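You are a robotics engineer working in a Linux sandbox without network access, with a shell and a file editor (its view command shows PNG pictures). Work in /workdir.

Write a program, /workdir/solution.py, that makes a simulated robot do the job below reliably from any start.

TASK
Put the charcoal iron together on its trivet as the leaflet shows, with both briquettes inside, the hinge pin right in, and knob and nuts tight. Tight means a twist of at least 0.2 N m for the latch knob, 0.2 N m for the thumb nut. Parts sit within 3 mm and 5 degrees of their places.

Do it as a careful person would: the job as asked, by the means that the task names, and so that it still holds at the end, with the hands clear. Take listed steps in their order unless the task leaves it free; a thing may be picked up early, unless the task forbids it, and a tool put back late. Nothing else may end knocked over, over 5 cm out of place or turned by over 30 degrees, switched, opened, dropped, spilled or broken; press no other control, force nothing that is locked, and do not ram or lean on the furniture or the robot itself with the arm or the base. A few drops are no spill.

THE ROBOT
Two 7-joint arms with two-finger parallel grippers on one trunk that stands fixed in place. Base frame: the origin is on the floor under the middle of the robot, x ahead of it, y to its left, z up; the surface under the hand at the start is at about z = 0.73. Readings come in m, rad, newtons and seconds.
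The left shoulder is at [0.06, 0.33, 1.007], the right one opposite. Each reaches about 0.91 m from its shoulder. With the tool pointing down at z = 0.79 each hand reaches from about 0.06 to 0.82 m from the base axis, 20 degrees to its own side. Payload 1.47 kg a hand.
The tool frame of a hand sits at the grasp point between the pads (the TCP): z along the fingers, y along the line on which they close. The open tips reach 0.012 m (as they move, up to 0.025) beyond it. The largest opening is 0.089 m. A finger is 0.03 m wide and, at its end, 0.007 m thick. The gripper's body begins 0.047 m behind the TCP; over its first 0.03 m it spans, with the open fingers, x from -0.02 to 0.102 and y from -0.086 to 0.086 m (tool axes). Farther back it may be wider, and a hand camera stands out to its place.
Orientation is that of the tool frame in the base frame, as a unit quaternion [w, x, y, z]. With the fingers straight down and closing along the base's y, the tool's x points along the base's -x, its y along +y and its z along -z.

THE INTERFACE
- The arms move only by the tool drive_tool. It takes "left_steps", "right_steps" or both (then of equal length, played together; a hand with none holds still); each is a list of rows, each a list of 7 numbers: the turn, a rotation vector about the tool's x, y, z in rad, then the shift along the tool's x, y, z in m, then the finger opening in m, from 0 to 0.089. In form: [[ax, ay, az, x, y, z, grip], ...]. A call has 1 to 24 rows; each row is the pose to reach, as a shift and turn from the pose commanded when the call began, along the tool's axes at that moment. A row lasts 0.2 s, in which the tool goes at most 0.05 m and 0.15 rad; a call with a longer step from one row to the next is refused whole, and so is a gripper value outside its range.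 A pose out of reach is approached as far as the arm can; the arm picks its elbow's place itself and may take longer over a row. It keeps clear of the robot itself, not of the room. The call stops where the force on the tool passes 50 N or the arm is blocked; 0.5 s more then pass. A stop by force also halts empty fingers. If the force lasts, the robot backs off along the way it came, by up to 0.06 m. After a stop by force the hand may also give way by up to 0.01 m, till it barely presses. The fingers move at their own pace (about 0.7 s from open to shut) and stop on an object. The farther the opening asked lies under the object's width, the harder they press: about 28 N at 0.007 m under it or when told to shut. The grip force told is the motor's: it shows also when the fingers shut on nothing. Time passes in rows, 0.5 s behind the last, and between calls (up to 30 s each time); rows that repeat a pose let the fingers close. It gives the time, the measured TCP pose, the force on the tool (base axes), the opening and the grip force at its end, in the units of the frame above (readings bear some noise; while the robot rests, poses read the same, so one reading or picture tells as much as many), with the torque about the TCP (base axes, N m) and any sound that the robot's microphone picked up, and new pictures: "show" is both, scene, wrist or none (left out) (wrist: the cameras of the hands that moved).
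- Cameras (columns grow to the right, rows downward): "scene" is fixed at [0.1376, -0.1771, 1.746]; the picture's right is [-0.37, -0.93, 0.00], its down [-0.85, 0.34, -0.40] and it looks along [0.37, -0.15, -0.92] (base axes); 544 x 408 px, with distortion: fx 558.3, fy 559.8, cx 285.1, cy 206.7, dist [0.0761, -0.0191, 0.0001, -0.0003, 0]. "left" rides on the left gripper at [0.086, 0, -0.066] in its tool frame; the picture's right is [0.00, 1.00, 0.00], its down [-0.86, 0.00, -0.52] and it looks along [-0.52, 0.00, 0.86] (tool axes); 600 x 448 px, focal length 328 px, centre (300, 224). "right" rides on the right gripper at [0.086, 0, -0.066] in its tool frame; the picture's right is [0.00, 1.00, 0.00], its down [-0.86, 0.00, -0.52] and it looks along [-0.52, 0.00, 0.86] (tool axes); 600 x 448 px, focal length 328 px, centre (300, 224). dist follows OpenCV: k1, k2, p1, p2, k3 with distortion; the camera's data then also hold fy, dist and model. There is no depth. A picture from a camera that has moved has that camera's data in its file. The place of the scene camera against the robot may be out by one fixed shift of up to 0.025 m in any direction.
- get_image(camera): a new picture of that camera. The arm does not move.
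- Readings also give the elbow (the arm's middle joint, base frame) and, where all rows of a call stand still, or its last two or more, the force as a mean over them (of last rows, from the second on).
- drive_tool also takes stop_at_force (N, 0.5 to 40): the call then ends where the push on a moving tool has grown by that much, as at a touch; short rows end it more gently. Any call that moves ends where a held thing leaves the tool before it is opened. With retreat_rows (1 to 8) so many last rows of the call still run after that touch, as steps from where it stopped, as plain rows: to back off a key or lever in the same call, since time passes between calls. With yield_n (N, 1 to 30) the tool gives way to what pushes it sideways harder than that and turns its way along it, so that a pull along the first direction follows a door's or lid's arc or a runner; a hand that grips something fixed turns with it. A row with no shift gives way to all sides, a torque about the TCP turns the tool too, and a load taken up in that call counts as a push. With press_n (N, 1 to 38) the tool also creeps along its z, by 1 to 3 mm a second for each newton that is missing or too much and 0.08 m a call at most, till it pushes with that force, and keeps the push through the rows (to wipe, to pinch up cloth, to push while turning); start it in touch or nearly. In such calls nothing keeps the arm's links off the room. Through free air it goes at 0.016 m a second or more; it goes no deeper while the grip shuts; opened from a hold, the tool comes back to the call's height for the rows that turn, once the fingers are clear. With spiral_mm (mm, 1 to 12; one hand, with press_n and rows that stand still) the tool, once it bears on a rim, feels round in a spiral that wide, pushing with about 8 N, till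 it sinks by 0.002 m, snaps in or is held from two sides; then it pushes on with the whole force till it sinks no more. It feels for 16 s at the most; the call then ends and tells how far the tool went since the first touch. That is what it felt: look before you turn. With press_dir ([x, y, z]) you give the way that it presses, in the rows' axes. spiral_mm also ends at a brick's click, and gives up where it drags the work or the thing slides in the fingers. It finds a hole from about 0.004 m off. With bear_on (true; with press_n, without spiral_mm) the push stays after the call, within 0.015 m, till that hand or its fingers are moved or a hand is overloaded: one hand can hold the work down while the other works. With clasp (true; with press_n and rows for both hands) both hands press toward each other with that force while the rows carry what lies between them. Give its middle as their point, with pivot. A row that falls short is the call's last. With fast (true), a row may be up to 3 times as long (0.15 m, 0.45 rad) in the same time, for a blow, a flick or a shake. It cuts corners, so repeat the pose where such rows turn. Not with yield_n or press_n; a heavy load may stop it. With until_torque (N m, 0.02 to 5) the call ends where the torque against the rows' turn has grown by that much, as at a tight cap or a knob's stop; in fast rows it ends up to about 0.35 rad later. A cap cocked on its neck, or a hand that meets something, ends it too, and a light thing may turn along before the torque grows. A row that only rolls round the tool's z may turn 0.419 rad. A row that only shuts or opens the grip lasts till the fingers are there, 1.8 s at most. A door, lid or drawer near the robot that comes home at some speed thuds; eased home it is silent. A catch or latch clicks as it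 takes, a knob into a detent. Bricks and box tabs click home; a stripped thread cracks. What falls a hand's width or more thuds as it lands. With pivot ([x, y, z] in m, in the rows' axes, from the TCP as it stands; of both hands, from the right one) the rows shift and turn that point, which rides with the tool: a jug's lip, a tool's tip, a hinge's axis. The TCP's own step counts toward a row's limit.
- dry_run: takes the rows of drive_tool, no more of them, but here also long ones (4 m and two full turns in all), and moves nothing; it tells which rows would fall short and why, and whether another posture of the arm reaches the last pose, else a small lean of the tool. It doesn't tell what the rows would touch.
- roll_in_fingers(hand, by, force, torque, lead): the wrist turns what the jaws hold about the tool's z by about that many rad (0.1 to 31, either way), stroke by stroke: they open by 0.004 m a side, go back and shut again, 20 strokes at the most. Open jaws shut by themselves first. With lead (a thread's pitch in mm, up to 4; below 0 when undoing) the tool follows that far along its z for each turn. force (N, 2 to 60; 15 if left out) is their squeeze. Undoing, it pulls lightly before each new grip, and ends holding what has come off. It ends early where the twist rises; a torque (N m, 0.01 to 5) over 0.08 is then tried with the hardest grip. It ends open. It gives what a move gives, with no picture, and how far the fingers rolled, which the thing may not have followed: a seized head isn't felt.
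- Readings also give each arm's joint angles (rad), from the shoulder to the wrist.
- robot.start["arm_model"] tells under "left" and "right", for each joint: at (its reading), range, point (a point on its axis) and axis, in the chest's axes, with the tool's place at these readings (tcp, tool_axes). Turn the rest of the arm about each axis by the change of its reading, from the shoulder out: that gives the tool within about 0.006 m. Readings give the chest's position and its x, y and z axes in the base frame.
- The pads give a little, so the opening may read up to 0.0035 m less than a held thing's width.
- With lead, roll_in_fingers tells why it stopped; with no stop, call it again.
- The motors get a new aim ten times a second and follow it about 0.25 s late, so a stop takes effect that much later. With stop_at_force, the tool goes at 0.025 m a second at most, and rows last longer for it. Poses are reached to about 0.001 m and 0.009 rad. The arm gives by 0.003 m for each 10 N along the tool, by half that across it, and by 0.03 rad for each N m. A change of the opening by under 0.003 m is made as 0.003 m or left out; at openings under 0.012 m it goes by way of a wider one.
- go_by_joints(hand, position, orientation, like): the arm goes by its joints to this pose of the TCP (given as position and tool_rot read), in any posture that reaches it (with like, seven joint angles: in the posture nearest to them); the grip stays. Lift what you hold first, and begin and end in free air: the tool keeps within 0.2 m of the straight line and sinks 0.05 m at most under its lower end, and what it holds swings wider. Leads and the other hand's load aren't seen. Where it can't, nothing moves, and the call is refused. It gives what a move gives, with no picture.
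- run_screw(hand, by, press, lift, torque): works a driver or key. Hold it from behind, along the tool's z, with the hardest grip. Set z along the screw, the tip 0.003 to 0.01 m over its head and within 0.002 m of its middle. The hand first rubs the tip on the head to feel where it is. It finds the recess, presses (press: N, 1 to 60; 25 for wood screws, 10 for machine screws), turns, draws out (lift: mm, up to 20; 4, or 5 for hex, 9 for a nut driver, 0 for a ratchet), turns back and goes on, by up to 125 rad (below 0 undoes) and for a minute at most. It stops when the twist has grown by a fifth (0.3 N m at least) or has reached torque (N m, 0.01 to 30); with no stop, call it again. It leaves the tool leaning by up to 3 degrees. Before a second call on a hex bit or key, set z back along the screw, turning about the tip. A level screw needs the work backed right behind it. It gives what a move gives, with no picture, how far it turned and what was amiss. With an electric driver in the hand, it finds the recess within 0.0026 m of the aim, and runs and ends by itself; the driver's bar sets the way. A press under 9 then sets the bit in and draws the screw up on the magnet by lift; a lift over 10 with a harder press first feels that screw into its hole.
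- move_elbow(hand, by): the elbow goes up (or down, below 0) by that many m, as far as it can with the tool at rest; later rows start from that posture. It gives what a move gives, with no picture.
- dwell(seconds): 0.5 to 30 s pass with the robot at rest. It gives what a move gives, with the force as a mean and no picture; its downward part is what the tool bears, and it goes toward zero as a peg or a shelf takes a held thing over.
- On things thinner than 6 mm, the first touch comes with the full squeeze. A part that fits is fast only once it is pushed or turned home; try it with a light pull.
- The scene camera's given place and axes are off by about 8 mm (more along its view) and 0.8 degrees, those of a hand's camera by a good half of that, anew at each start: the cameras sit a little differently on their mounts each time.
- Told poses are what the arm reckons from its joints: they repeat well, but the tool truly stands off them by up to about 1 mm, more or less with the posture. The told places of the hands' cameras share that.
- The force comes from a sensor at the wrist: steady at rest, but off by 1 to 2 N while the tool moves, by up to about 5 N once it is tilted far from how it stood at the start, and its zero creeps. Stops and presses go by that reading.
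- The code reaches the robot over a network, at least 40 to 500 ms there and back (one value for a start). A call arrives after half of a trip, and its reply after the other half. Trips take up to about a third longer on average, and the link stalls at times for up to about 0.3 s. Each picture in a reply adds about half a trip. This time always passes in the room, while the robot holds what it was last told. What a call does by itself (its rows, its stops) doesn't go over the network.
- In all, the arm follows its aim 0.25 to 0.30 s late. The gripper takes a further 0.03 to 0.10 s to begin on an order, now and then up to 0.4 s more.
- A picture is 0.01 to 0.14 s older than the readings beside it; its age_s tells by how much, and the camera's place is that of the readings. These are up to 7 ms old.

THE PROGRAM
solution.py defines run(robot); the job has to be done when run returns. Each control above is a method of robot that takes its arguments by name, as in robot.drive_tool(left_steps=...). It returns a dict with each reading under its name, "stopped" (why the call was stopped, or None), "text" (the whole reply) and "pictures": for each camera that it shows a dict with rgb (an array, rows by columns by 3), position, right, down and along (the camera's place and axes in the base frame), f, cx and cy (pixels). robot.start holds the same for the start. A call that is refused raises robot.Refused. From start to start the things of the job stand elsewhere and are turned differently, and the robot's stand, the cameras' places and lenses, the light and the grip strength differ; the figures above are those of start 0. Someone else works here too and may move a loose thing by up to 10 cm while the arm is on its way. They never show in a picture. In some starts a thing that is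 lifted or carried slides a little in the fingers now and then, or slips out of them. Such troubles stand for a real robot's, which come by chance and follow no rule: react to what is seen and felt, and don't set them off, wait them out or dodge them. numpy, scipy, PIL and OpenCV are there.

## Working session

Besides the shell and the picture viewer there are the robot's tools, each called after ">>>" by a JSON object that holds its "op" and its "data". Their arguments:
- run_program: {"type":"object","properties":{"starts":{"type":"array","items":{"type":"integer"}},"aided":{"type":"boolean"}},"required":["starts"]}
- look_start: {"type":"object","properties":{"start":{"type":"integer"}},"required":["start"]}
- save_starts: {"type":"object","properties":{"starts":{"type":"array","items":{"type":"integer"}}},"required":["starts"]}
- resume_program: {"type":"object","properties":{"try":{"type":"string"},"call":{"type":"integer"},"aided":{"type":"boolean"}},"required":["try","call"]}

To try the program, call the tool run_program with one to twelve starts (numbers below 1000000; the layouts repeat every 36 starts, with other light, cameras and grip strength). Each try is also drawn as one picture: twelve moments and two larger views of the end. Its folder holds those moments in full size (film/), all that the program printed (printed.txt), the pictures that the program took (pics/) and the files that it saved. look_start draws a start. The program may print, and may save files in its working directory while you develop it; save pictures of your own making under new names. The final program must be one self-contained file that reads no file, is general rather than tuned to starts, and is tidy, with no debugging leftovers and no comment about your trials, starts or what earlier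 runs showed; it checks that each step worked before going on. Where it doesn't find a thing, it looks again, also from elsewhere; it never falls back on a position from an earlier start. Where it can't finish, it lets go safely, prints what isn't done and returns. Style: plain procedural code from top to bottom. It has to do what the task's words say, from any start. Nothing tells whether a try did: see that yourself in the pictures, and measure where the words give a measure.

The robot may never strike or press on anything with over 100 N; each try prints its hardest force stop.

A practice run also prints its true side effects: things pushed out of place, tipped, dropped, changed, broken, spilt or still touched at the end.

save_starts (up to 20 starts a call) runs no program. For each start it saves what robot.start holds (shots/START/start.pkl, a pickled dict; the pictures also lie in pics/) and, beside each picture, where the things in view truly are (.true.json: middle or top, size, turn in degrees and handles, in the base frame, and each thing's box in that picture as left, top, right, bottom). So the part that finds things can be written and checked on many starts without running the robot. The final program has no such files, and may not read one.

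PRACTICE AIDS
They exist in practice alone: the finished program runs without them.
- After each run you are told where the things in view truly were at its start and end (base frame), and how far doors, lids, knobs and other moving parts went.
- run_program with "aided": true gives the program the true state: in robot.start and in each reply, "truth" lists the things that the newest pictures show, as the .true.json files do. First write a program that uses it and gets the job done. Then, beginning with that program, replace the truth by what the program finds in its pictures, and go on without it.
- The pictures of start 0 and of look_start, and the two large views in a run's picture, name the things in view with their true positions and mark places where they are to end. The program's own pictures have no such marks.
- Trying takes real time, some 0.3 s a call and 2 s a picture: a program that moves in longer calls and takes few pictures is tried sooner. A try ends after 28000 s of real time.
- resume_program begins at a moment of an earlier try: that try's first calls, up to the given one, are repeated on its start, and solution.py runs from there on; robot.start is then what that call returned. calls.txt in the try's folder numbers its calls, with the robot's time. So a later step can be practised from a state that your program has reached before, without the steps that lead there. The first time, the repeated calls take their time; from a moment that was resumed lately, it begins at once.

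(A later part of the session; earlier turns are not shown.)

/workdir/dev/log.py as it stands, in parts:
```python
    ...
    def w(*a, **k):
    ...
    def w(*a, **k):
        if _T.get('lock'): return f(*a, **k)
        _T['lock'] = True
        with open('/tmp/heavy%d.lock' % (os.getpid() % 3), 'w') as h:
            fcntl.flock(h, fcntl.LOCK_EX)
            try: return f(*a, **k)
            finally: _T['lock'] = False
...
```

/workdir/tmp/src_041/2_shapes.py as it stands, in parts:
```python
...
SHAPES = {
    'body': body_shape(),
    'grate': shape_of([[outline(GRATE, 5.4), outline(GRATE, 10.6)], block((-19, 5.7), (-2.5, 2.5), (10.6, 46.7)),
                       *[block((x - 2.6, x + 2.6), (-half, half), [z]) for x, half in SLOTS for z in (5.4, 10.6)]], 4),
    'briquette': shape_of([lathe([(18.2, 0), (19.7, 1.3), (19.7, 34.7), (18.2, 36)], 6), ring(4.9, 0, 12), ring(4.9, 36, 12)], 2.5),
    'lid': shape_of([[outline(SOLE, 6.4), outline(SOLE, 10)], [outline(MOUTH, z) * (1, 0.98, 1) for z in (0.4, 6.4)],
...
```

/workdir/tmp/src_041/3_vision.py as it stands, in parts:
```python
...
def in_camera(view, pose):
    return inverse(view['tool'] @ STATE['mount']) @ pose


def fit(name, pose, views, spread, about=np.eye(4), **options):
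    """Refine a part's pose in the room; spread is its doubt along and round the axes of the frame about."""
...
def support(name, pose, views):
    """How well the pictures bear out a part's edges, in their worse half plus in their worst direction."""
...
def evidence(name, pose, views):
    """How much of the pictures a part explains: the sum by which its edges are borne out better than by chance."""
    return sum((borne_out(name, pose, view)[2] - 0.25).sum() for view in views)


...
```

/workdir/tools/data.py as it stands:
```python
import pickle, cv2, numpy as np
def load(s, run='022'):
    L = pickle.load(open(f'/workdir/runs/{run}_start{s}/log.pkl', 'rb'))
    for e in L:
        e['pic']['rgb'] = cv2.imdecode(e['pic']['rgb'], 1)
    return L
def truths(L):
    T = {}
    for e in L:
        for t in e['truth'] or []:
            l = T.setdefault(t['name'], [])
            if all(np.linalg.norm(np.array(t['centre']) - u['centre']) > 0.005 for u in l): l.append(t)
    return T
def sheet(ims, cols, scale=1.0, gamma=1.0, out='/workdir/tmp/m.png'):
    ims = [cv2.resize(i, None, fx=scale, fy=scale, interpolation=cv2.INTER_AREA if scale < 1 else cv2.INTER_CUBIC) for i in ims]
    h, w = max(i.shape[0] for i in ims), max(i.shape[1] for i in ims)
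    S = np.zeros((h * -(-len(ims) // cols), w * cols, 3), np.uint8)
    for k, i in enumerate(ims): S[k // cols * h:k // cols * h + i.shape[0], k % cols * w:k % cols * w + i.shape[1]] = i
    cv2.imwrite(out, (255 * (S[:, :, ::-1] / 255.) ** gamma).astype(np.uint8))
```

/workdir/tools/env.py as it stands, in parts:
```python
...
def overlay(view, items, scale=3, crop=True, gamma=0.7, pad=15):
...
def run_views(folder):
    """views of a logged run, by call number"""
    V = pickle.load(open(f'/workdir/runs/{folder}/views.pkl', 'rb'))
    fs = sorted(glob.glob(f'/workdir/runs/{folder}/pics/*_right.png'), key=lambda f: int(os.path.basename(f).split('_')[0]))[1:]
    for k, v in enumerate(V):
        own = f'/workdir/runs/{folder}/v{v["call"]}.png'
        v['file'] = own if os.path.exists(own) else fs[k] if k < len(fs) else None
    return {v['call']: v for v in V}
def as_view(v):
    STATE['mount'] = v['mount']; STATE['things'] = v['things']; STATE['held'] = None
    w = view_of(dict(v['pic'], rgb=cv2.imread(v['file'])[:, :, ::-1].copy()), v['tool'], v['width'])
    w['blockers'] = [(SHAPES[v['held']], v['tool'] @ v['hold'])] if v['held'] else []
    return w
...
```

```bash
cd /workdir && cat src/3_vision.py && sed -n 1,81p src/2_shapes.py
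```

```text
# ------------------------------------------------------------------ fitting shapes to pictures

def view_of(picture, tool, width):
    """A picture with its edge strengths, in units of its grain."""
    rgb, lens = picture['rgb'], np.array([[picture['f'], 0, picture['cx'] - 0.5],
                                          [0, picture.get('fy', picture['f']), picture['cy'] - 0.5], [0, 0, 1]])
    if picture.get('dist') is not None:
        rgb = cv2.undistort(rgb, lens, np.array(picture['dist'], float))
    level = np.sqrt(rgb.astype(np.float32) + 10)
    channels = level @ np.float32([[0.33, 1.0, -0.5], [0.34, 0.0, 1.0], [0.33, -1.0, -0.5]])
    channels = np.dstack([cv2.GaussianBlur(channels[..., k], (0, 0), blur) for k, blur in enumerate((0.7, 1.1, 1.1))])
    across, down = (cv2.Scharr(channels, cv2.CV_32F, dx, 1 - dx) for dx in (1, 0))
    grain = np.maximum(np.median(np.hypot(across, down).reshape(-1, 3), axis=0), 0.6)
    grain = np.maximum(grain, 0.8 * grain[0])
    across, down = across / grain, down / grain
    tensor = np.dstack([(across ** 2).sum(axis=2), (across * down).sum(axis=2), (down ** 2).sum(axis=2)])
    return dict(rgb=rgb, lens=lens, tensor=tensor, tool=tool, width=width, hand=hand_shape(width))


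def pixels_of(view, points):
    """Where points in the camera's frame show."""
    scaled = points @ view['lens'].T
    return scaled[..., :2] / np.maximum(scaled[..., 2:], 1e-3)


def in_frame(view, pixels, border=4):
    return ((pixels > border) & (pixels < np.array(view['rgb'].shape[1::-1]) - border)).all(axis=-1)


def sighted(shape, view, pose):
    """The edge samples in sight of a shape posed in the camera's frame, with their pixels and normals."""
    found = visible_edges(shape, inverse(pose)[:3, 3])
    points = apply(pose, shape['points'][found])
    pixels = pixels_of(view, points)
    along = pixels_of(view, points + 0.1 * shape['tangents'][found] @ pose[:3, :3].T) - pixels
    keep = in_frame(view, pixels) & (points[:, 2] > 20) & (length(along) * points[:, 2] > 0.03 * view['lens'][0, 0])
    keep &= ~hidden(view['hand'], apply(STATE['mount'], points), STATE['mount'][:3, 3])
    for other, pose in view.get('blockers', ()):
        if other is not shape:
            relative = inverse(pose) @ view['tool'] @ STATE['mount']
            keep &= ~hidden(other, apply(relative, points), relative[:3, 3])
    return found[keep], pixels[keep], unit(along[keep])[:, ::-1] * (1, -1)


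def edge_profiles(view, pixels, normals, steps):
    """How much like an edge of the right direction the picture is, from 0 to 1, at steps along each normal."""
    spots = (pixels[:, None] + steps[:, None] * normals[:, None]).astype(np.float32)
    xx, xy, yy = cv2.remap(view['tensor'], spots, None, cv2.INTER_CUBIC).transpose(2, 0, 1)
    across = xx * normals[:, :1] ** 2 + 2 * xy * normals[:, :1] * normals[:, 1:] + yy * normals[:, 1:] ** 2
    strength = np.sqrt(np.maximum(across - 3 * (xx + yy - across), 0))
    return strength ** 2 / (strength ** 2 + 3 * strength + 6)


def align(pairs, placing, spread, sweeps=(1.0, 0.4), rounds=4):
    """Fit (shape, view) pairs to their pictures.

    placing(values) gives each pair's pose in its camera; spread is how far each value may be off.
    """
    spread, random = np.array(spread, float), np.random.default_rng(0)
    values = np.zeros(len(spread))
    for stage, sweep in enumerate((*sweeps, *[0] * rounds)):
        poses = placing(values * spread)
        nudged = [placing((values + 1e-3 * step) * spread) for step in np.eye(len(spread))]
        sights, slopes = [], []
        for k, (shape, view) in enumerate(pairs):
            found, pixels, normals = sighted(shape, view, poses[k])
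            sights.append((view, pixels, normals))
            slopes.append(np.stack([((pixels_of(view, apply(other[k], shape['points'][found])) - pixels) * normals).sum(axis=1)
                                    for other in nudged], axis=1) / 1e-3)
        slopes = np.vstack(slopes)
        if len(slopes) < 8:
            break
        wander = sweep * np.median(length(slopes))
        span = min(round(4 + 4 * wander), 60)
        steps = np.arange(-2 * span, 2 * span + 1) / 2
        profiles = np.vstack([edge_profiles(*sight, steps) for sight in sights if len(sight[1])]).astype(np.float32)
        if sweep:
            values = values + best_shift(profiles, slopes, values, sweep, wander, random)
            continue
        offsets, weights = nearest_edges(profiles, steps, 1.5 if stage == len(sweeps) else 1.0)
        change = np.zeros(len(spread))
        for _ in range(4):
            trust = weights / (1 + ((offsets - slopes @ change) / 0.6) ** 2) / (1 + len(slopes) / 200)
            change = np.linalg.solve(slopes.T * trust @ slopes + 0.1 * np.eye(len(spread)), slopes.T @ (trust * offsets) - 0.1 * values)
        values = values + change
    return values * spread


def best_shift(profiles, slopes, values, sweep, wander, random):
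    """The change of the values that lays the most samples on edges, by ever finer random search."""
    rows = random.permutation(len(slopes))[:300]
    profiles = 5 * profiles[rows] * (profiles[rows] >= cv2.dilate(profiles[rows], np.ones((1, 3))))
    profiles -= 0.7 * cv2.blur(profiles, (25, 1))
    best, middle = np.zeros((1, len(values))), profiles.shape[1] // 2
    for share in (1.0, 0.35, 0.12):
        smooth = cv2.GaussianBlur(profiles, (0, 0), max(0.5 * share * wander, 1.0), sigmaY=0.01)
        tries = np.vstack([best, best[random.integers(len(best), size=2500)] + share * sweep * random.normal(size=(2500, len(values)))])
        cells = np.clip(np.rint(2 * tries @ slopes[rows].T).astype(int) + middle, 0, 2 * middle)
        scores = smooth[np.arange(len(rows)), cells].mean(axis=1) - 0.002 * ((values + tries) ** 2).sum(axis=1)
        best = tries[np.argsort(-scores)[:25]]
    return best[0]


def nearest_edges(profiles, steps, tolerance):
    before, here, after = profiles[:, :-2], profiles[:, 1:-1], profiles[:, 2:]
    peaks = np.where((here >= before) & (here > after), here, 0)
    pick = np.arange(len(profiles)), (peaks * np.exp(-0.25 * (steps[1:-1] / tolerance) ** 2)).argmax(axis=1)
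    bend = np.minimum(before[pick] - 2 * here[pick] + after[pick], -1e-6)
    return steps[1:-1][pick[1]] + np.clip(0.25 * (before[pick] - after[pick]) / bend, -0.25, 0.25), peaks[pick]


def eye_of(view):
    return (view['tool'] @ STATE['mount'])[:3, 3]


def in_camera(view, pose):
    return inverse(view['tool'] @ STATE['mount']) @ pose


def fit(name, pose, views, spread, about=np.eye(4), **options):
    """Refine a part's pose in the room; spread is its doubt along and round the axes of the frame about."""
    pivot = moved(*middle_of(name, pose)) @ pose_of(turn=turn_of(about))
    cameras, rest = [in_camera(view, pivot) for view in views], inverse(pivot) @ pose
    values = align([(SHAPES[name], view) for view in views],
                   lambda values: cameras @ pose_of(values[:3], values[3:]) @ rest, spread, **options)
    return pivot @ pose_of(values[:3], values[3:]) @ rest


def borne_out(name, pose, view):
    """A part's edge samples in sight, their normals, and how well the picture bears out each."""
    found, pixels, normals = sighted(SHAPES[name], view, in_camera(view, pose))
    if not len(found):
        return found, normals, np.zeros(0)
    steps = np.arange(-8, 9) / 2
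    offsets, weights = nearest_edges(edge_profiles(view, pixels, normals, steps), steps, 1.0)
    return found, normals, weights * np.exp(-offsets ** 2)


def support(name, pose, views):
    """How well the pictures bear out a part's edges, in their worse half plus in their worst direction."""
    (total, count), worst = np.zeros((2, len(SHAPES[name]['points']))), 0.0
    for found, normals, borne in (borne_out(name, pose, view) for view in views):
        total[found] += borne
        count[found] += 1
        shares = np.linalg.solve(normals.T @ normals + 0.1 * np.eye(2), normals.T * borne @ normals)
        worst += len(found) * np.linalg.eigvals(shares).real.min()
    if count.sum() < 20:
        return 0.0
    borne = np.sort(np.repeat(total / np.maximum(count, 1), count.astype(int)))
    return borne[:len(borne) // 2].mean() + worst / count.sum()


def evidence(name, pose, views):
    """How much of the pictures a part explains: the sum by which its edges are borne out better than by chance."""
    return sum((borne_out(name, pose, view)[2] - 0.25).sum() for view in views)


def colour_suits(name, pose, views):
    """Whether brass parts look yellow against the table and the others don't, and cast ones look dark."""
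    corners, seen = SHAPES[name]['corners'][0], []
    for view in views:
        points = apply(in_camera(view, pose), (corners + corners.mean(axis=0)) / 2)
        pixels = pixels_of(view, points)
        keep = in_frame(view, pixels) & ~hidden(view['hand'], apply(STATE['mount'], points), STATE['mount'][:3, 3])
        seen += [view['rgb'][row, column] for column, row in pixels[keep].astype(int)]
    if not seen:
        return False
    _, green, blue = np.log((np.array(seen) + 5.0) / (STATE['table colour'] + 5)).T
    dark, yellow = np.median(green) < -0.2, np.median(green - blue)
    return yellow > 0.3 if name in ('knob', 'pin') else yellow < 0.55 and (dark or name not in ('pillar', 'briquette'))


def fingers_in(views):
    return [(dict(view, hand=hand_shape(view['width'], [LINK]), blockers=()), pose) for view in views for pose in finger_poses(view['width'])]


def calibrate_mount(views, things=(), sweeps=(1, 0.4, 0.15)):
    """Find where the camera truly sits on the hand, from the fingers at several openings and things seen from several sides."""
    fingers = fingers_in(views)
    pairs = [(SHAPES['finger'], view) for view, _ in fingers] + [(SHAPES[thing['name']], view) for thing in things for view in views]
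    hands, first = inverse([view['tool'] for view in views]), STATE['mount']

    def placing(values):
        changes = [pose_of(six[:3], six[3:]) for six in values.reshape(-1, 6)]
        seen = [hands @ thing['pose'] @ change for thing, change in zip(things, changes[1:])]
        return inverse(first @ changes[0]) @ np.concatenate([[pose for _, pose in fingers], *seen])

    values = align(pairs, placing, [3, 3, 4, 0.3, 0.3, 0.3] + [2, 2, 2, 0.01, 0.01, 0.5] * len(things), sweeps, rounds=8)
    STATE['mount'] = first @ pose_of(values[:3], values[3:6])
    for thing, six in zip(things, values.reshape(-1, 6)[1:]):
        thing['pose'] = thing['pose'] @ pose_of(six[:3], six[3:])


def find_mount(views):
    """Calibrate from many first guesses and keep the result that the fingers' edges bear out best."""
    results = []
    for along, aside in itertools.product((-14, -7, 0, 7, 14), ((0, 0), (7, 0), (-7, 0), (0, 7), (0, -7))):
        STATE['mount'] = GIVEN_MOUNT @ moved(*aside, along)
        calibrate_mount(views)
        results.append((sum(support('finger', view['tool'] @ pose, [view]) for view, pose in fingers_in(views)), STATE['mount']))
    STATE['mount'] = max(results, key=lambda result: result[0])[1]


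# ------------------------------------------------------------------ the parts and the hand

SOLE = [(0, 44.9), (30, 47.7), (60, 48.2), (92, 46.0), (120, 40.1), (146, 30.6), (170, 18.0), (195, 0)]
MOUTH = [(5, 40.3), (30.3, 42.7), (59.9, 43.2), (91.3, 41.0), (118.6, 35.3), (144, 26.0), (163.1, 16.0)]
BEAD = [(8, 37.6), (30.5, 39.7), (59.8, 40.2), (90.9, 38), (117.8, 32.4), (142.8, 23.2), (154.5, 17.2)]
GRATE = [(-74, 39.0), (-35, 41.6), (-10, 40.9), (15, 38.7), (42, 32.1), (60, 25.4), (74.4, 18.3)]
SLOTS = [(-63.7, 32.8), (-51.7, 33.8), (-39.7, 33.8), (-27.7, 33.8), (16.3, 30.8), (28.3, 27.8), (40.3, 24.8), (52.3, 20.8)]
RIM, STUD_X, STUD_TOP, HINGE_X, HINGE_Z = 72.0, 171.0, 88.5, -11.0, 75.3
ROD_XS, ROD_TOP, LID_TOP = (25.0, 125.0), 105.5, 11.0


def barrel(radius, ys, z):
    return apply(moved(HINGE_X, 0, z) @ turned(x=-90), lathe([(radius, y) for y in ys]))


def body_shape():
    """The body, with the edges of a solid block but hollow to hands and eyes."""
    fittings = [lathe([(2.85, RIM), (2.85, STUD_TOP)], 12, STUD_X), barrel(8.45, (13.4, 22), HINGE_Z), barrel(8.45, (-22, -13.4), HINGE_Z)]
    outer, inner = outline(SOLE, RIM), outline(MOUTH + [(MOUTH[-1][0], 0)], RIM)
    tops = np.stack([outer, np.roll(outer, -1, axis=0), np.roll(inner, -1, axis=0), inner], axis=1)
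    hollow = shape_of([[outline(SOLE, 0.5), outline(SOLE, 12)], *[[top * (1, 1, 12 / RIM), top] for top in tops], *fittings], 4)
    solid = shape_of([[outline(SOLE, 0.5), outer], outline(MOUTH, RIM), *fittings,
                      *[barrel(3.4, [y], HINGE_Z) for y in (-22, -13.4, 13.4, 22)]], 4)
    return dict(solid, corners=hollow['corners'], planes=hollow['planes'], starts=hollow['starts'])


def handle_section(x, scale):
    quarters = [(7.9 * a + 6.2 * np.cos(angle), 6.8 * b + 6.2 * np.sin(angle))
                for k, (a, b) in enumerate(((1, 1), (-1, 1), (-1, -1), (1, -1))) for angle in np.radians(90 * k + np.arange(0, 91, 30))]
    return [(x, scale * y, 13 + scale * z) for y, z in quarters]


FINGER = [block((-14.6, 14.6), (0, 2.15), (-37, 0)), block((-15.7, 15.7), (2.15, 7), (-37, -1)),
          block((-7.9, 7.9), (7, 13.8), (-45, -10.3))]
PAD = [block((-16, 16), (0.6, 7.4), (-37, 0.3)), block((-8, 8), (7, 14.3), (-45, -10))]
LINK = np.vstack([block((-19, 19), (3, 44), [-78]), block((-19, 19), (3, 21), [-38])])
SHAPES = {
    'body': body_shape(),
    'grate': shape_of([[outline(GRATE, 5.4), outline(GRATE, 10.6)], block((-19, 5.7), (-2.5, 2.5), (10.6, 46.7)),
                       *[block((x - 2.6, x + 2.6), (-half, half), [z]) for x, half in SLOTS for z in (5.4, 10.6)]], 4),
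    'briquette': shape_of([lathe([(18.2, 0), (19.7, 1.3), (19.7, 34.7), (18.2, 36)], 6), ring(4.9, 0, 12), ring(4.9, 36, 12)], 2.5),
    'lid': shape_of([[outline(SOLE, 6.4), outline(SOLE, 10)], [outline(MOUTH, z) * (1, 0.98, 1) for z in (0.4, 6.4)],
                     outline(BEAD, 10.3) + (0.4, 0, 0), outline(BEAD, 12) - (0.4, 0, 0),
                     *[ring(3.25, z, 12, STUD_X) for z in (6.2, 10.2)], barrel(8.4, (-12.6, 12.6), 9.1),
                     block((59.6, 92.2), (-5.7, 5.7), (10, 29)), *[lathe([(2.8, 10), (2.8, 105)], 12, x) for x in ROD_XS]], 4),
    'pin': shape_of([apply(turned(y=90), lathe([(7.9, -18), (9.1, -17), (9.1, -1), (7.9, 0)], 6)),
                     apply(turned(y=90), lathe([(3, 0), (3, 42.5), (1.4, 47)], 12))], 1.5),
    'knob': shape_of([lathe([(13.4, 5.6), (13.4, 15)], 6), lathe([(8.9, 0), (8.9, 4)]), ring(2.8, 0, 12),
                      lathe([(7.8, 16), (5.8, 20), (3.7, 22), (6.1, 25.4), (4.8, 29.3)])], 1.5),
    'pillar': shape_of([lathe([(9.5, 0), (9.5, 4.3), (6.6, 8.2), (8.2, 28), (6.6, 47.8), (9.5, 51.7), (9.5, 56)]),
                        ring(3.25, 0, 12), ring(3.25, 56, 12)], 2),
    'handle': shape_of([[handle_section(x, scale) for x, scale in ((-66.8, 0.85), (-62.4, 1), (62.4, 1), (66.8, 0.85))],
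                        *[ring(3.4, z, 12, x) for x in (-50, 50) for z in (0, 26)]], 2.5),
    'nut': shape_of([lathe([(12.9, 4), (12.9, 14)], 24), lathe([(8.5, 0), (8.5, 4)], 18), ring(3.2, 0, 12), ring(3.2, 14, 12)], 1.5),
    'board': shape_of([block((-65, 65), (-75, 75), (0, 8)), block((35.8, 45.8), (-71.4, -41), (8, 13)),
                       *[lathe([(2.3, 8), (2.3, 22)], 8, 34.5) + (0, y, 0) for y in (3.5, 55)],
                       *[ring(3.5, 8, 8, x) + (0, y, 0) for x, y in ((-57.4, 66.6), (56.6, -20.2))]], 3),
    'trivet': shape_of([[outline([(1.16 * x - 12, half + 9) for x, half in SOLE], z) for z in (-17, 4)]], 6),
    'finger': shape_of(FINGER, 2),
}
GIVEN_MOUNT = moved(86, 0, -66) @ turned(y=-31.12) @ turned(z=90)


def finger_reach(width):
    """How far the finger tips stand beyond the TCP at this opening."""
    return np.sqrt(55 ** 2 - (width / 2 - 9) ** 2) - 30


def finger_poses(width):
    return [turned(z=side) @ moved(0, width / 2, finger_reach(width)) for side in (0, 180)]


def hand_shape(width, pieces=(*PAD, LINK)):
    """What of the hand may stand in its own camera's way."""
    return shape_of([apply(pose, rings) for pose in finger_poses(width) for rings in pieces], 8)


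def middle_of(name, pose):
    return apply(pose, SHAPES[name]['points'].mean(axis=0))
```

```bash
cd /workdir && cat src/8_grips.py
```

```text
# ------------------------------------------------------------------ taking parts up and setting them down

# at: the spot between the pads; flank: another one, for a part that has fallen over; depths: how far the tips may go past it;
# wide: the opening on the way to it; turns and leans: of the tool against the part, with which it can go straight into its place;
# spare: turns that only do for setting it down; rolls: sideways tilts that the closing pads undo; skews: those that stay;
# sway: the tilt from which it rights itself when let go; weight: in N, where that matters;
# plain: the support that it shows from close by, where other things may look like it.
GRIPS = {
    'grate': dict(at=(-6.6, 0, 36), flank=(-6.6, 33, 8), depths=(10, 8, 6, 3), width=5, wide=24,
                  turns=(0, 180), leans=(-26, 10), rolls=(7, 14), weight=4, plain=0.4),
    'briquette': dict(at=(0, 0, 28), depths=(7, 5, 3), width=34, wide=50,
                      turns=range(30, 360, 60), leans=(-5, 5), spare=range(0, 360, 60), sway=14),
    'lid': dict(at=(75.9, 0, 21), flank=(75.9, 33, 5), depths=(7, 5, 3), width=11, wide=30,
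                turns=(0, 180), leans=(-17, 9), rolls=(6, 12), weight=8),
    'pin': dict(at=(-21, 0, 0), depths=(5.5, 3.5, 1.5), width=17, wide=34,
                turns=(180,), leans=(-5, 5), spare=(0,), rolls=(15,), sway=7),
    'knob': dict(at=(0, 0, 10), depths=(7, 5, 3), width=24, wide=40,
                 turns=range(30, 360, 60), leans=(-3.5, 3.5), spare=range(0, 360, 60), sway=14),
    'pillar': dict(at=(0, 0, 46), depths=(10, 8, 6, 3), width=17, wide=34, turns=range(0, 360, 15), leans=(-26, 26)),
    'handle': dict(at=(0, 0, 13), flank=(0, 0, 13), depths=(6, 4, 2, 0.5, -1.5), width=28, wide=36,
                   turns=(0, 180), leans=(-17, 17), rolls=(9,), skews=(17, 24, 29)),
    'nut': dict(at=(0, 0, 9), depths=(6, 4, 2, 0), width=26, wide=40, turns=range(0, 360, 15), leans=(-3.5, 3.5), sway=14, plain=0.52),
}
LEANS = [0, 180] + [side * lean for lean in (8, 16, 25, 35, 45, 60, 75, 90, 125, 135, 145, 162) for side in (-1, 1)]


def ready_to_place(name, hold):
    """Whether a part that lies so in the fingers can go into its place without a new grip."""
    grip = GRIPS[name]
    lean = -np.degrees(np.arctan2(hold[0, 2], -hold[2, 2]))
    square = any(abs(wrap(yaw_of(inverse(hold)) - turn)) < 8 for turn in grip['turns'])
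    return square and grip['leans'][0] <= lean <= grip['leans'][1] and abs(hold[1, 2]) < 0.1 and abs(apply(hold, grip['at'])[0]) < 4.5


def landing(name, hold):
    """How a part that is so held can be left on the table, upright or else on its side or its head.

    Returns a cost, the pose in which to let it go and the pose in which it will come to rest.
    """
    grip, options, closing = GRIPS[name], [(np.inf, None, None)], hold[1, :3]
    if abs(closing[2]) > 0.8:
        tilts, most_drop = [(0 * closing, np.array([off, 0, 0])) for off in (-44, -37, -30, 30, 37, 44)], 9
    else:
        sides, sway = [0] + [90, -90] * (ON_ITS_SIDE in KINDS[name][2]) + [180] * (ON_ITS_HEAD in KINDS[name][2]), grip.get('sway', 0)
        tilts, most_drop = [(side * closing, off * closing) for side in sides for off in range(-sway, sway + 1, 7)], 4
    for side, off in tilts:
        pose = resting(name, side + off, STATE['table'])
        tool = pose @ inverse(hold)
        drop = max(STATE['table'] + 2 - apply(tool, hand_hull(grip['width'], grip['wide'])['points'])[:, 2].min(), 0)
        if tilt_of(tool) > 118 and drop < most_drop:
            foot = min(apply(pose, SHAPES[name]['points']), key=lambda point: point[2])
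            middle = middle_of(name, moved(*foot) @ turned(*-off) @ moved(*-foot) @ pose)
            cost = length(side) / 9 + 0.1 * length(off) + 0.5 * drop + 0.02 * (180 - tilt_of(tool))
            options.append((cost, moved(z=drop) @ pose, moved(*middle[:2]) @ resting(name, side, STATE['table'])))
    return min(options, key=lambda option: option[0])


def spun_like(name, pose, model):
    """Of the poses in which the part looks the same, the one nearest to the model pose."""
    period = KINDS[name][1]
    return pose @ turned(z=period * round(heading((inverse(pose) @ model)[:3, 0]) / period))


def failures(tool, tried):
    return sum(length(turn_of(tool @ inverse(other))) < 25 for other in tried)


def grip_options(thing, tried):
    """The grips that point more down than sideways and lead somewhere, as (cost, tool pose, hold)."""
    name, grip, options = thing['name'], GRIPS[thing['name']], []
    flips = [np.eye(4)] + [moved(z=2 * middle_of(name, np.eye(4))[2]) @ turned(x=180)] * (name in ('pillar', 'briquette', 'handle'))
    rolls = [(0, 0)] + [(side * roll, 0) for roll in grip.get('rolls', ()) for side in (1, -1)]
    rolls += [(0, side * skew) for skew in grip.get('skews', ()) for side in (1, -1)]
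    offsets = [(0.4 * (grip['depths'][0] - depth) + 0.1 * abs(aside), aside, moved(aside, 0, depth - finger_reach(grip['width'])))
               for depth in grip['depths'] for aside in (0, -6, 6, -11, 11)]
    sites = [moved(*grip['at'])] + [moved(*np.multiply(grip['flank'], (1, side, 1))) @ turned(x=-90 * side) for side in (1, -1) if 'flank' in grip]
    for site, lean, turn, (roll, skew) in itertools.product(sites, LEANS, (*grip['turns'], *grip.get('spare', ())), rolls):
        held = site @ pointing_down((0, 0, 0), turn, lean) @ turned(x=skew)
        for frame in [thing['pose'] @ flip @ held @ turned(x=roll) for flip in flips]:
            if frame[2, 2] < -0.45:
                ready, detour = ready_to_place(name, inverse(held)), 5 + landing(name, inverse(held @ moved(z=-finger_reach(0))))[0]
                awkward = 0.06 * abs(lean) + 0.2 * abs(roll + skew) + 4 * failures(frame, tried)
                options += [(cost + awkward + (0 if ready and not aside else detour), frame @ offset, inverse(held @ offset))
                            for cost, aside, offset in offsets]
    return options


def access(tool, hull, ignored):
    """A cost for bringing the hand down along its axis to this pose."""
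    cost = (strain(tool, hull) + strain(tool @ moved(z=-90), hull)) / 2
    for back in (0, 40, 90):
        cost += crowding(tool @ moved(z=-back), hull, ignored) if cost < np.inf else 0
    return cost


def plan_grip(thing, tried=(), ignored=()):
    """The best grip: the tool's pose, its opening on the way and the part's pose in it once it is held."""
    def further(plan):
        cost = access(plan['tool'], hand_hull(grip['width'], plan['wide']), [thing, *ignored])
        return cost if cost == np.inf or ready_to_place(thing['name'], plan['hold']) else cost + landing(thing['name'], plan['hold'])[0]

    grip = GRIPS[thing['name']]
    return cheapest([(cost + extra, dict(tool=tool, wide=wide, hold=hold)) for cost, tool, hold in grip_options(thing, tried)
                     for extra, wide in ((0, grip['wide']), (4, grip['width'] + 7))], further)


def in_the_way(thing):
    """The loose parts that would have to be moved aside for a grip on this one, or else for a push."""
    movable = [other for name in GRIPS for other in loose(name) if other is not thing]
    plan = plan_grip(thing, ignored=movable)
    if not plan:
        near = [other for other in movable if distance_to(SHAPES[other['name']], apply(inverse(other['pose']), points_of(thing))).min() < 40]
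        return near if near and not plan_shove(thing, ()) else []
    hull = hand_hull(GRIPS[thing['name']]['width'], plan['wide'])
    return [other for other in movable if access(plan['tool'], hull, [third for third in known() if third is not other]) == np.inf]


def shove_options(thing, way):
    """The shifts this way that would bring a part into the open, with their costs."""
    middle, options = points_of(thing).mean(axis=0), []
    others = np.vstack([points_of(other) for other in known() if other is not thing])
    cost = 6 * abs(np.cross(way, UP) @ thing['pose'][:3, 2])
    for distance in range(10, 131, 10):
        end = middle + distance * way
        cost += 0.4 + crowding(moved(*distance * way + 2 * UP) @ thing['pose'], SHAPES[thing['name']], [thing]) / 10
        room = min(length((others - end)[:, :2]).min() - radius_of(thing['name']), end[1] - STATE['side'] - 50)
        safe = end[1] > min(middle[1] - 1, STATE['side'] + 70) and astray(end) < max(astray(middle) + 30, 0)
        if safe and cost < np.inf and distance % 30 == 10 and distance > 10:
            options.append((cost + 0.3 * max(45 - room, 0) + 0.1 * max(astray(end) + 50, 0), distance * way))
    return options


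def plan_shove(thing, tried):
    """The best way to push a part that can't be gripped into the open with shut fingers: the tool's pose and its shift."""
    def further(plan):
        cost = access(plan['tool'], hull, [thing])
        for share in (0.4, 0.7, 1.0):
            tool = moved(*share * plan['shove']) @ plan['tool']
            cost += strain(tool, hull) / 3 + crowding(tool, hull, [thing]) if cost < np.inf else 0
        return cost

    hull, points, options = hand_hull(0, 0), points_of(thing), []
    floor = max(points[:, 2].min(), STATE['table'])
    for angle in range(0, 360, 20) if floor < STATE['table'] + 12 else ():
        way, across = turned(z=angle)[:3, :2].T
        shoves = shove_options(thing, way)
        for turn, lean, roll, aside in itertools.product((90, 180, 270), (0, -20, 20, -40, 40), (0, -18, 18, -33, 33), (0, -9, 9)):
            tool = pointing_down(points.mean(axis=0) + aside * across, angle + turn, lean) @ turned(x=roll) @ moved(z=-finger_reach(0))
            hand = apply(tool, hull['points'])
            low = hand[:, 2] < hand[:, 2].min() + np.ptp(points[:, 2])
            if hull['points'][low, 2].min() > -40:
                tool = moved(*((points @ way).min() - (hand[low] @ way).max() - 4) * way + (floor - hand[:, 2].min()) * UP) @ tool
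                awkward = 0.04 * (abs(lean) + abs(roll)) + 0.1 * abs(aside) + 4 * failures(tool, tried)
                options += [(cost + awkward + 0.4 * rise, dict(tool=moved(z=rise) @ tool, wide=0, shove=shove))
                            for cost, shove in shoves for rise in (3, 11)]
    return cheapest(options, further)


def sight(thing, views):
    """Fit a loose part afresh; it counts as lost if the newest picture should show it there and doesn't."""
    name, views = thing['name'], block_views(views)
    pose, _ = refined(name, thing['pose'], views, 2.5)
    in_sight = len(sighted(SHAPES[name], views[-1], in_camera(views[-1], thing['pose']))[0]) > 25
    if in_sight and (support(name, pose, views[-1:]) < 0.3 * thing['score'] or not colour_suits(name, pose, views[-1:])):
        count_as_lost(thing, "it isn't where it was")
    thing['pose'] = spun_like(name, pose, thing['pose'])


def reconsider(thing, views):
    """Unless the part plainly stands as at first, try every way in which it may lie; it counts as lost if none fits."""
    name, views = thing['name'], block_views(views)
    score = support(name, thing['pose'], views)
    if thing.get('upset') or tilt_of(thing['pose']) > 1 or score < 0.5 * STATE['clarity']:
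        for rival in ways_of_lying(thing, views)[:1]:
            if evidence(name, rival['pose'], views) > 1.06 * max(evidence(name, thing['pose'], views), 0) + 4:
                thing['pose'], score = spun_like(name, rival['pose'], thing['pose']), rival['score']
        if score < GRIPS[name].get('plain', 0.25) * STATE['clarity']:
            count_as_lost(thing, 'what lies there is something else')


def approach(thing):
    """Bring the fingers down at a part, looking at it on the way; returns the plan that they follow."""
    tried, views = thing.get('tried', []), []
    for leeway in (4, 4, 7, 10):
        plan = plan_grip(thing, tried) or plan_shove(thing, tried)
        if not plan:
            count_as_lost(thing, 'there is no way to get at it')
        in_part, thing['tried'] = inverse(thing['pose']) @ plan['tool'], tried + [plan['tool']]
        lookouts = [aloft(plan['tool'] @ moved(y=side * np.sign(plan['tool'][1, 1] + 1e-6), z=-115)) for side in (50, -50)]
        travel(min(lookouts, key=lambda pose: round(strain(pose, hand_hull(0, plan['wide'])) / 2, 0)), plan['wide'])
        views.append(take_view())
        sight(thing, views)
        travel(thing['pose'] @ in_part @ moved(z=-90))
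        views.append(take_view())
        sight(thing, views)
        reconsider(thing, views[-4:])
        change = inverse(plan['tool']) @ thing['pose'] @ in_part
        if length(change[:3, 3]) < leeway and length(turn_of(change)) < leeway + 1:
            break
    else:
        raise Setback("it can't be made out")
    short = feel(within_bounds(thing['pose'] @ in_part @ moved(z=-40)), 4)
    if not short:
        views.append(take_view())
        sight(thing, views)
        move(within_bounds(thing['pose'] @ in_part @ moved(z=-32)))
        short = feel(thing['pose'] @ in_part, 3, 3)
    if short > 3:
        back_off(45)
        raise Setback('the hand met something')
    if short:
        back_off(1)
    return dict(plan, tool=thing['pose'] @ in_part)


def push_clear(thing, plan):
    gone = 1 - feel(moved(*plan['shove']) @ STATE['aim'], 4, 3) / length(plan['shove'])
    shift(-4 * unit(plan['shove']))
    back_off(45)
    thing.update(lost=True, pose=moved(*gone * plan['shove']) @ thing['pose'])


def pick_up(thing, plan):
    grip = GRIPS[thing['name']]
    if 0.35 < abs(plan['hold'][1, 2]) < 0.6:
        feel(STATE['aim'] @ moved(z=3), 2, 0.6)
    error = (inverse(tool_pose()) @ plan['tool'])[:3, 3]
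    if not -4 < set_grip(0) - grip['width'] < 6.5:
        let_go(plan['wide'], 45)
        raise Setback("the fingers didn't close on it")
    hold = moved(error[0], 0, error[2]) @ plan['hold']
    STATE.update(held=thing, hold=hold, gripped=hold)
    thing.update(tried=[], upset=True)
    if feel(within_bounds(moved(z=20) @ STATE['aim']), 6 + grip.get('weight', 0)) > 8:
        let_go(plan['wide'], 45)
        raise Setback("it doesn't lift")


def back_off(distance):
    move(within_bounds(STATE['aim'] @ moved(z=-distance)), step=15)


def let_go(width, distance):
    if STATE['held']:
        STATE['held']['pose'] = tool_pose() @ STATE['hold']
    STATE['held'] = None
    set_grip(width)
    back_off(distance)


def measure_hold(views):
    """See how the held part lies in the fingers, and return by how much that has changed.

    The part is taken to have slid, or a nut to be upside down, only if the pictures clearly say so.
    """
    name, views = STATE['held']['name'], [dict(view, tool=np.eye(4), blockers=()) for view in views]
    firm = fit(name, STATE['gripped'], views, (0.6, 0.15, 0.15, 0.05, 0.25, 0.15))
    slid = max((fit(name, STATE['hold'], views, (2 * k, 0.2, 2 * k, 0.1, 4 * k, 0.3)) for k in (1, 2.5)),
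               key=lambda hold: support(name, hold, views))
    if support(name, slid, views) > 1.12 * support(name, firm, views) + 0.03:
        STATE['gripped'] = firm = slid
    if name == 'nut':
        flipped = fit(name, end_for_end(name, firm), views, (2, 0.2, 2, 0.1, 4, 0.3))
        if evidence(name, flipped, views) > evidence(name, firm, views) + 12:
            STATE['gripped'] = firm = flipped
    change, STATE['hold'] = apply(firm, SHAPES[name]['points']) - apply(STATE['hold'], SHAPES[name]['points']), firm
    return length(change).max()


def set_down():
    """Leave the held part on a free spot of the table, upright if it can be."""
    part, name = STATE['held'], STATE['held']['name']
    hull, area = hand_hull(GRIPS[name]['width'], GRIPS[name]['wide']), STATE['area'][:, 0]
    others, options = np.vstack([points_of(thing)[:, :2] for thing in STATE['things'] if thing is not part] + STATE['bumps']), []
    _, release, rest = landing(name, STATE['hold'])
    if release is None:
        raise Setback("it can't be set down")
    for x, y in itertools.product(*(np.arange(low, high, 25) for low, high in zip(area.min(axis=0), area.max(axis=0)))):
        room = length(others - (x, y)).min() - radius_of(name) * (0.6 if name in ('lid', 'grate') else 1)
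        inside, spot = -astray((x, y)), [(x, y, STATE['table'] + 4)]
        if room > 12 and inside > 10 and all(distance_to(SHAPES[thing['name']], apply(inverse(thing['pose']), spot)) > 0 for thing in known()):
            cost = 0.05 * max(60 - room, 0) + 0.05 * max(50 - inside, 0) + 0.002 * length(STATE['aim'][:2, 3] - (x, y))
            cost += 0.02 * max(abs(length(STATE['shoulder'][:2] - (x, y)) - 470) - 110, 0)
            options += [(cost, moved(x, y) @ turned(z=turn)) for turn in range(0, 360, 30)]

    def further(place):
        tool = place @ release @ inverse(STATE['hold'])
        righting = pointing_down(middle_of(name, place @ rest) + 10 * UP, heading((place @ rest)[:3, 2]), -45) @ moved(z=-22)
        regrip = righting if tilt_of(rest) > 45 else tool
        cost = (strain(tool, hull) + strain(regrip, hull) + strain(regrip @ moved(z=-90), hull)) / 3 + max(50 - wall_gap(tool, hull), 0) / 10
        for pose in (tool, tool @ moved(z=-45), moved(z=40) @ tool, regrip):
            cost += crowding(pose, hull) if cost < np.inf else 0
        return cost + crowding(place @ release, SHAPES[name]) if cost < np.inf else cost

    place = cheapest(options, further)
    if place is None:
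        raise Setback('there is no room to set it down')
    tool = place @ release @ inverse(STATE['hold'])
    travel(moved(z=12) @ tool)
    feel(moved(z=-6) @ tool, 2, 1)
    shift(0.5 * UP)
    let_go(GRIPS[name]['wide'], 45)
    part['pose'] = place @ rest


def next_to_move(name):
    """A part of this kind that can be gripped, else one that is in its way, else any of this kind."""
    if lacking(name):
        search()
    wanted = sorted(loose(name), key=lambda thing: len(thing.get('tried', ())))
    if not wanted:
        raise Setback("it isn't to be seen")
    return next(filter(plan_grip, itertools.chain(wanted, (other for thing in wanted for other in in_the_way(thing)))), wanted[0])


def fetch(name):
    """Get a part of this kind into the fingers, lying so that it can go into its place."""
    for _ in range(8):
        if not STATE['held']:
            thing = next_to_move(name)
            plan = approach(thing)
            if 'shove' in plan:
                push_clear(thing, plan)
                continue
            pick_up(thing, plan)
        measure_hold([take_view()])
        if STATE['held']['name'] == name and ready_to_place(name, STATE['hold']) and not wrist_flipped():
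            return
        set_down()
    raise Setback("it won't lie straight in the fingers")
```

```bash
cd /workdir && cat tools/env.py; ls runs/042_start18 | head -30; ls runs/042_start18/pics | wc -l; ls runs/041_start52 runs/040_start12 | head -50; ls tmp | head -80
```

```text
import sys, pickle, time; sys.path.insert(0, '/workdir/tools')
from data import *
import glob
for f in sorted(glob.glob('/workdir/src/*.py')): exec(compile(open(f).read(), f, 'exec'))
np.set_printoptions(suppress=True, linewidth=170, precision=2)
NOMINAL = GIVEN_MOUNT; STATE['mount'] = NOMINAL.copy()
NAMES = {'charcoal iron body': 'body', 'iron lid': 'lid', 'fire grate': 'grate', 'charcoal briquette': 'briquette', 'wooden handle': 'handle', 'hinge pin': 'pin', 'latch knob': 'knob', 'thumb nut': 'nut', 'handle pillar': 'pillar'}
MID = dict(body=(87.5, 0, 44.5), lid=(87.5, 0, 53), grate=(0, 0, 24), briquette=(0, 0, 18), handle=(0, 0, 13), pin=(14.5, 0, 0), knob=(0, 0, 15.5), nut=(0, 0, 7), pillar=(0, 0, 28))
def true_pose(t):
    n = NAMES[t['name']]
    return moved(*(np.array(t['centre']) * 1000)) @ turned(z=t['yaw'] + dict(pin=90, knob=30).get(n, 0)) @ moved(*(-np.array(MID[n])))
def mkview(e, camrot=True):
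    tp, tR = e['pose']; T = np.eye(4); T[:3, :3] = tR; T[:3, 3] = np.array(tp) * 1000
    p = e['pic']
    if camrot: T[:3, :3] = np.array([p['right'], p['down'], p['along']]).T @ NOMINAL[:3, :3].T
    T = pose_of(T[:3, 3], turn_of(T))
    v = view_of(p, T, e['w'] * 1000); v['tag'] = e.get('tag'); v['blockers'] = []; return v
def overlay(view, items, scale=3, crop=True, gamma=0.7, pad=15):
    im = cv2.resize((255 * (view['rgb'] / 255.) ** gamma).astype(np.uint8), None, fx=scale, fy=scale, interpolation=cv2.INTER_CUBIC); allp = []
    for shape, cam in items:
        f, px, n = sighted(shape, view, cam); allp.append(px)
        for p in px: cv2.circle(im, tuple(np.rint(((p + 0.5) * scale - 0.5) * 4).astype(int)), 3, (0, 255, 0), -1, cv2.LINE_AA, 2)
    allp = np.vstack(allp)
    if crop and len(allp):
        a, b = np.maximum(allp.min(0) - pad, 0).astype(int) * scale, (allp.max(0) + pad).astype(int) * scale
        im = im[a[1]:b[1], a[0]:b[0]]
    return im
def incam(view, pose): return inverse(view['tool'] @ STATE['mount']) @ pose
import os, json
def run_views(folder):
    """views of a logged run, by call number"""
    V = pickle.load(open(f'/workdir/runs/{folder}/views.pkl', 'rb'))
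    fs = sorted(glob.glob(f'/workdir/runs/{folder}/pics/*_right.png'), key=lambda f: int(os.path.basename(f).split('_')[0]))[1:]
    for k, v in enumerate(V):
        own = f'/workdir/runs/{folder}/v{v["call"]}.png'
        v['file'] = own if os.path.exists(own) else fs[k] if k < len(fs) else None
    return {v['call']: v for v in V}
def as_view(v):
    STATE['mount'] = v['mount']; STATE['things'] = v['things']; STATE['held'] = None
    w = view_of(dict(v['pic'], rgb=cv2.imread(v['file'])[:, :, ::-1].copy()), v['tool'], v['width'])
    w['blockers'] = [(SHAPES[v['held']], v['tool'] @ v['hold'])] if v['held'] else []
    return w
def truth_of(v, name):
    return [true_pose(t) for t in v['truth'] if NAMES.get(t['name']) == name]
calls.txt
film
film.png
moves.txt
pics
printed.txt
solution.py
state0.pkl
state1.pkl
state10.pkl
state2.pkl
state3.pkl
state4.pkl
state5.pkl
state6.pkl
state7.pkl
state8.pkl
state9.pkl
trace.txt
views.pkl
236
runs/040_start12:
calls.txt
film.png
moves.txt
printed.txt
solution.py
state0.pkl
state1.pkl
state10.pkl
state2.pkl
state3.pkl
state4.pkl
state5.pkl
state6.pkl
state7.pkl
state8.pkl
state9.pkl
trace.txt
views.pkl

runs/041_start52:
calls.txt
film.png
moves.txt
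printed.txt
solution.py
state0.pkl
state1.pkl
state10.pkl
state2.pkl
state3.pkl
state4.pkl
state5.pkl
state6.pkl
state7.pkl
state8.pkl
state9.pkl
trace.txt
views.pkl
3_vision_old.py
B.pkl
P.pkl
R.pkl
a.png
b.png
fk.pkl
fk.py
fk2.py
gh.py
groups.pkl
leaf0.png
leaf1.png
leaf2.png
lidfit.py
m.png
m2.png
o.png
o1
o1.py
o2
o2.py
o3.py
o4.py
o5.py
q.py
q2.py
rc.py
rc0.pkl
rc1.pkl
rc_an.py
rc_an2.py
rc_an3.py
rf.out
src_025
src_032
src_035
src_038
src_039
src_040
src_041
stock0.pkl
stock1.pkl
stock10.pkl
stock11.pkl
stock2.pkl
stock3.pkl
stock4.pkl
stock5.pkl
stock6.pkl
stock7.pkl
stock8.pkl
stock9.pkl
t.py
t1.py
t2.py
t3.py
```

```bash
cd /workdir && cat > tmp/h1.py <<'E'
exec(open('/workdir/tools/env.py').read())
V=run_views('042_start18')
v=V[475]; w=as_view(v); w['tool']=np.eye(4); w['blockers']=()
H=v['hold']; print(H)
ims=[]
for off in ((-1.5,0.1,29.5),(0.4,0.2,26.7)):
    h=H.copy(); h[:3,3]=off
    h=fit('nut',h,[w],(0.2,0.15,0.15,0.05,0.25,0.15))
    print(h[:3,3],support('nut',h,[w]),evidence('nut',h,[w]))
    ims.append(overlay(w,[(SHAPES['nut'],in_camera(w,h))],scale=6,pad=20))
ims.append(overlay(w,[(SHAPES['nut'],in_camera(w,h))],scale=6,pad=20)*0)
V2=run_views('042_start21')
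v=V2[464]; w=as_view(v); w['tool']=np.eye(4); w['blockers']=()
H=v['hold']
im2=[]
for off in ((-3.4,0.2,35.9),(-1.0,0.1,33)):
    h=H.copy(); h[:3,3]=off
    h=fit('handle',h,[w],(0.2,0.15,0.15,0.05,0.25,0.15))
    print(h[:3,3],support('handle',h,[w]),evidence('handle',h,[w]))
    im2.append(overlay(w,[(SHAPES['handle'],in_camera(w,h))],scale=3,pad=20))
def row(ims):
    h=max(i.shape[0] for i in ims); return np.hstack([np.pad(i,((0,h-i.shape[0]),(0,4),(0,0))) for i in ims])
a,b=row(ims[:2]),row(im2); W=max(a.shape[1],b.shape[1])
cv2.imwrite('tmp/a.png',np.vstack([np.pad(x,((0,4),(0,W-x.shape[1]),(0,0))) for x in (a,b)])[:,:,::-1])
E
timeout 300 python3 tmp/h1.py
```

```text
[[ 1.    0.   -0.01 -1.34]
 [ 0.   -1.    0.    0.08]
 [-0.01 -0.   -1.   29.42]
 [ 0.    0.    0.    1.  ]]
[-1.42  0.07 29.51] 0.8420171388728761 40.63591968499679
[ 0.91  0.13 27.33] 0.83442240882252 38.99076164958264
[-3.41  0.19 35.9 ] 0.6262183876250826 39.15812185003213
[-0.29 -0.16 33.7 ] 0.47267684546506683 35.06694736968271
```

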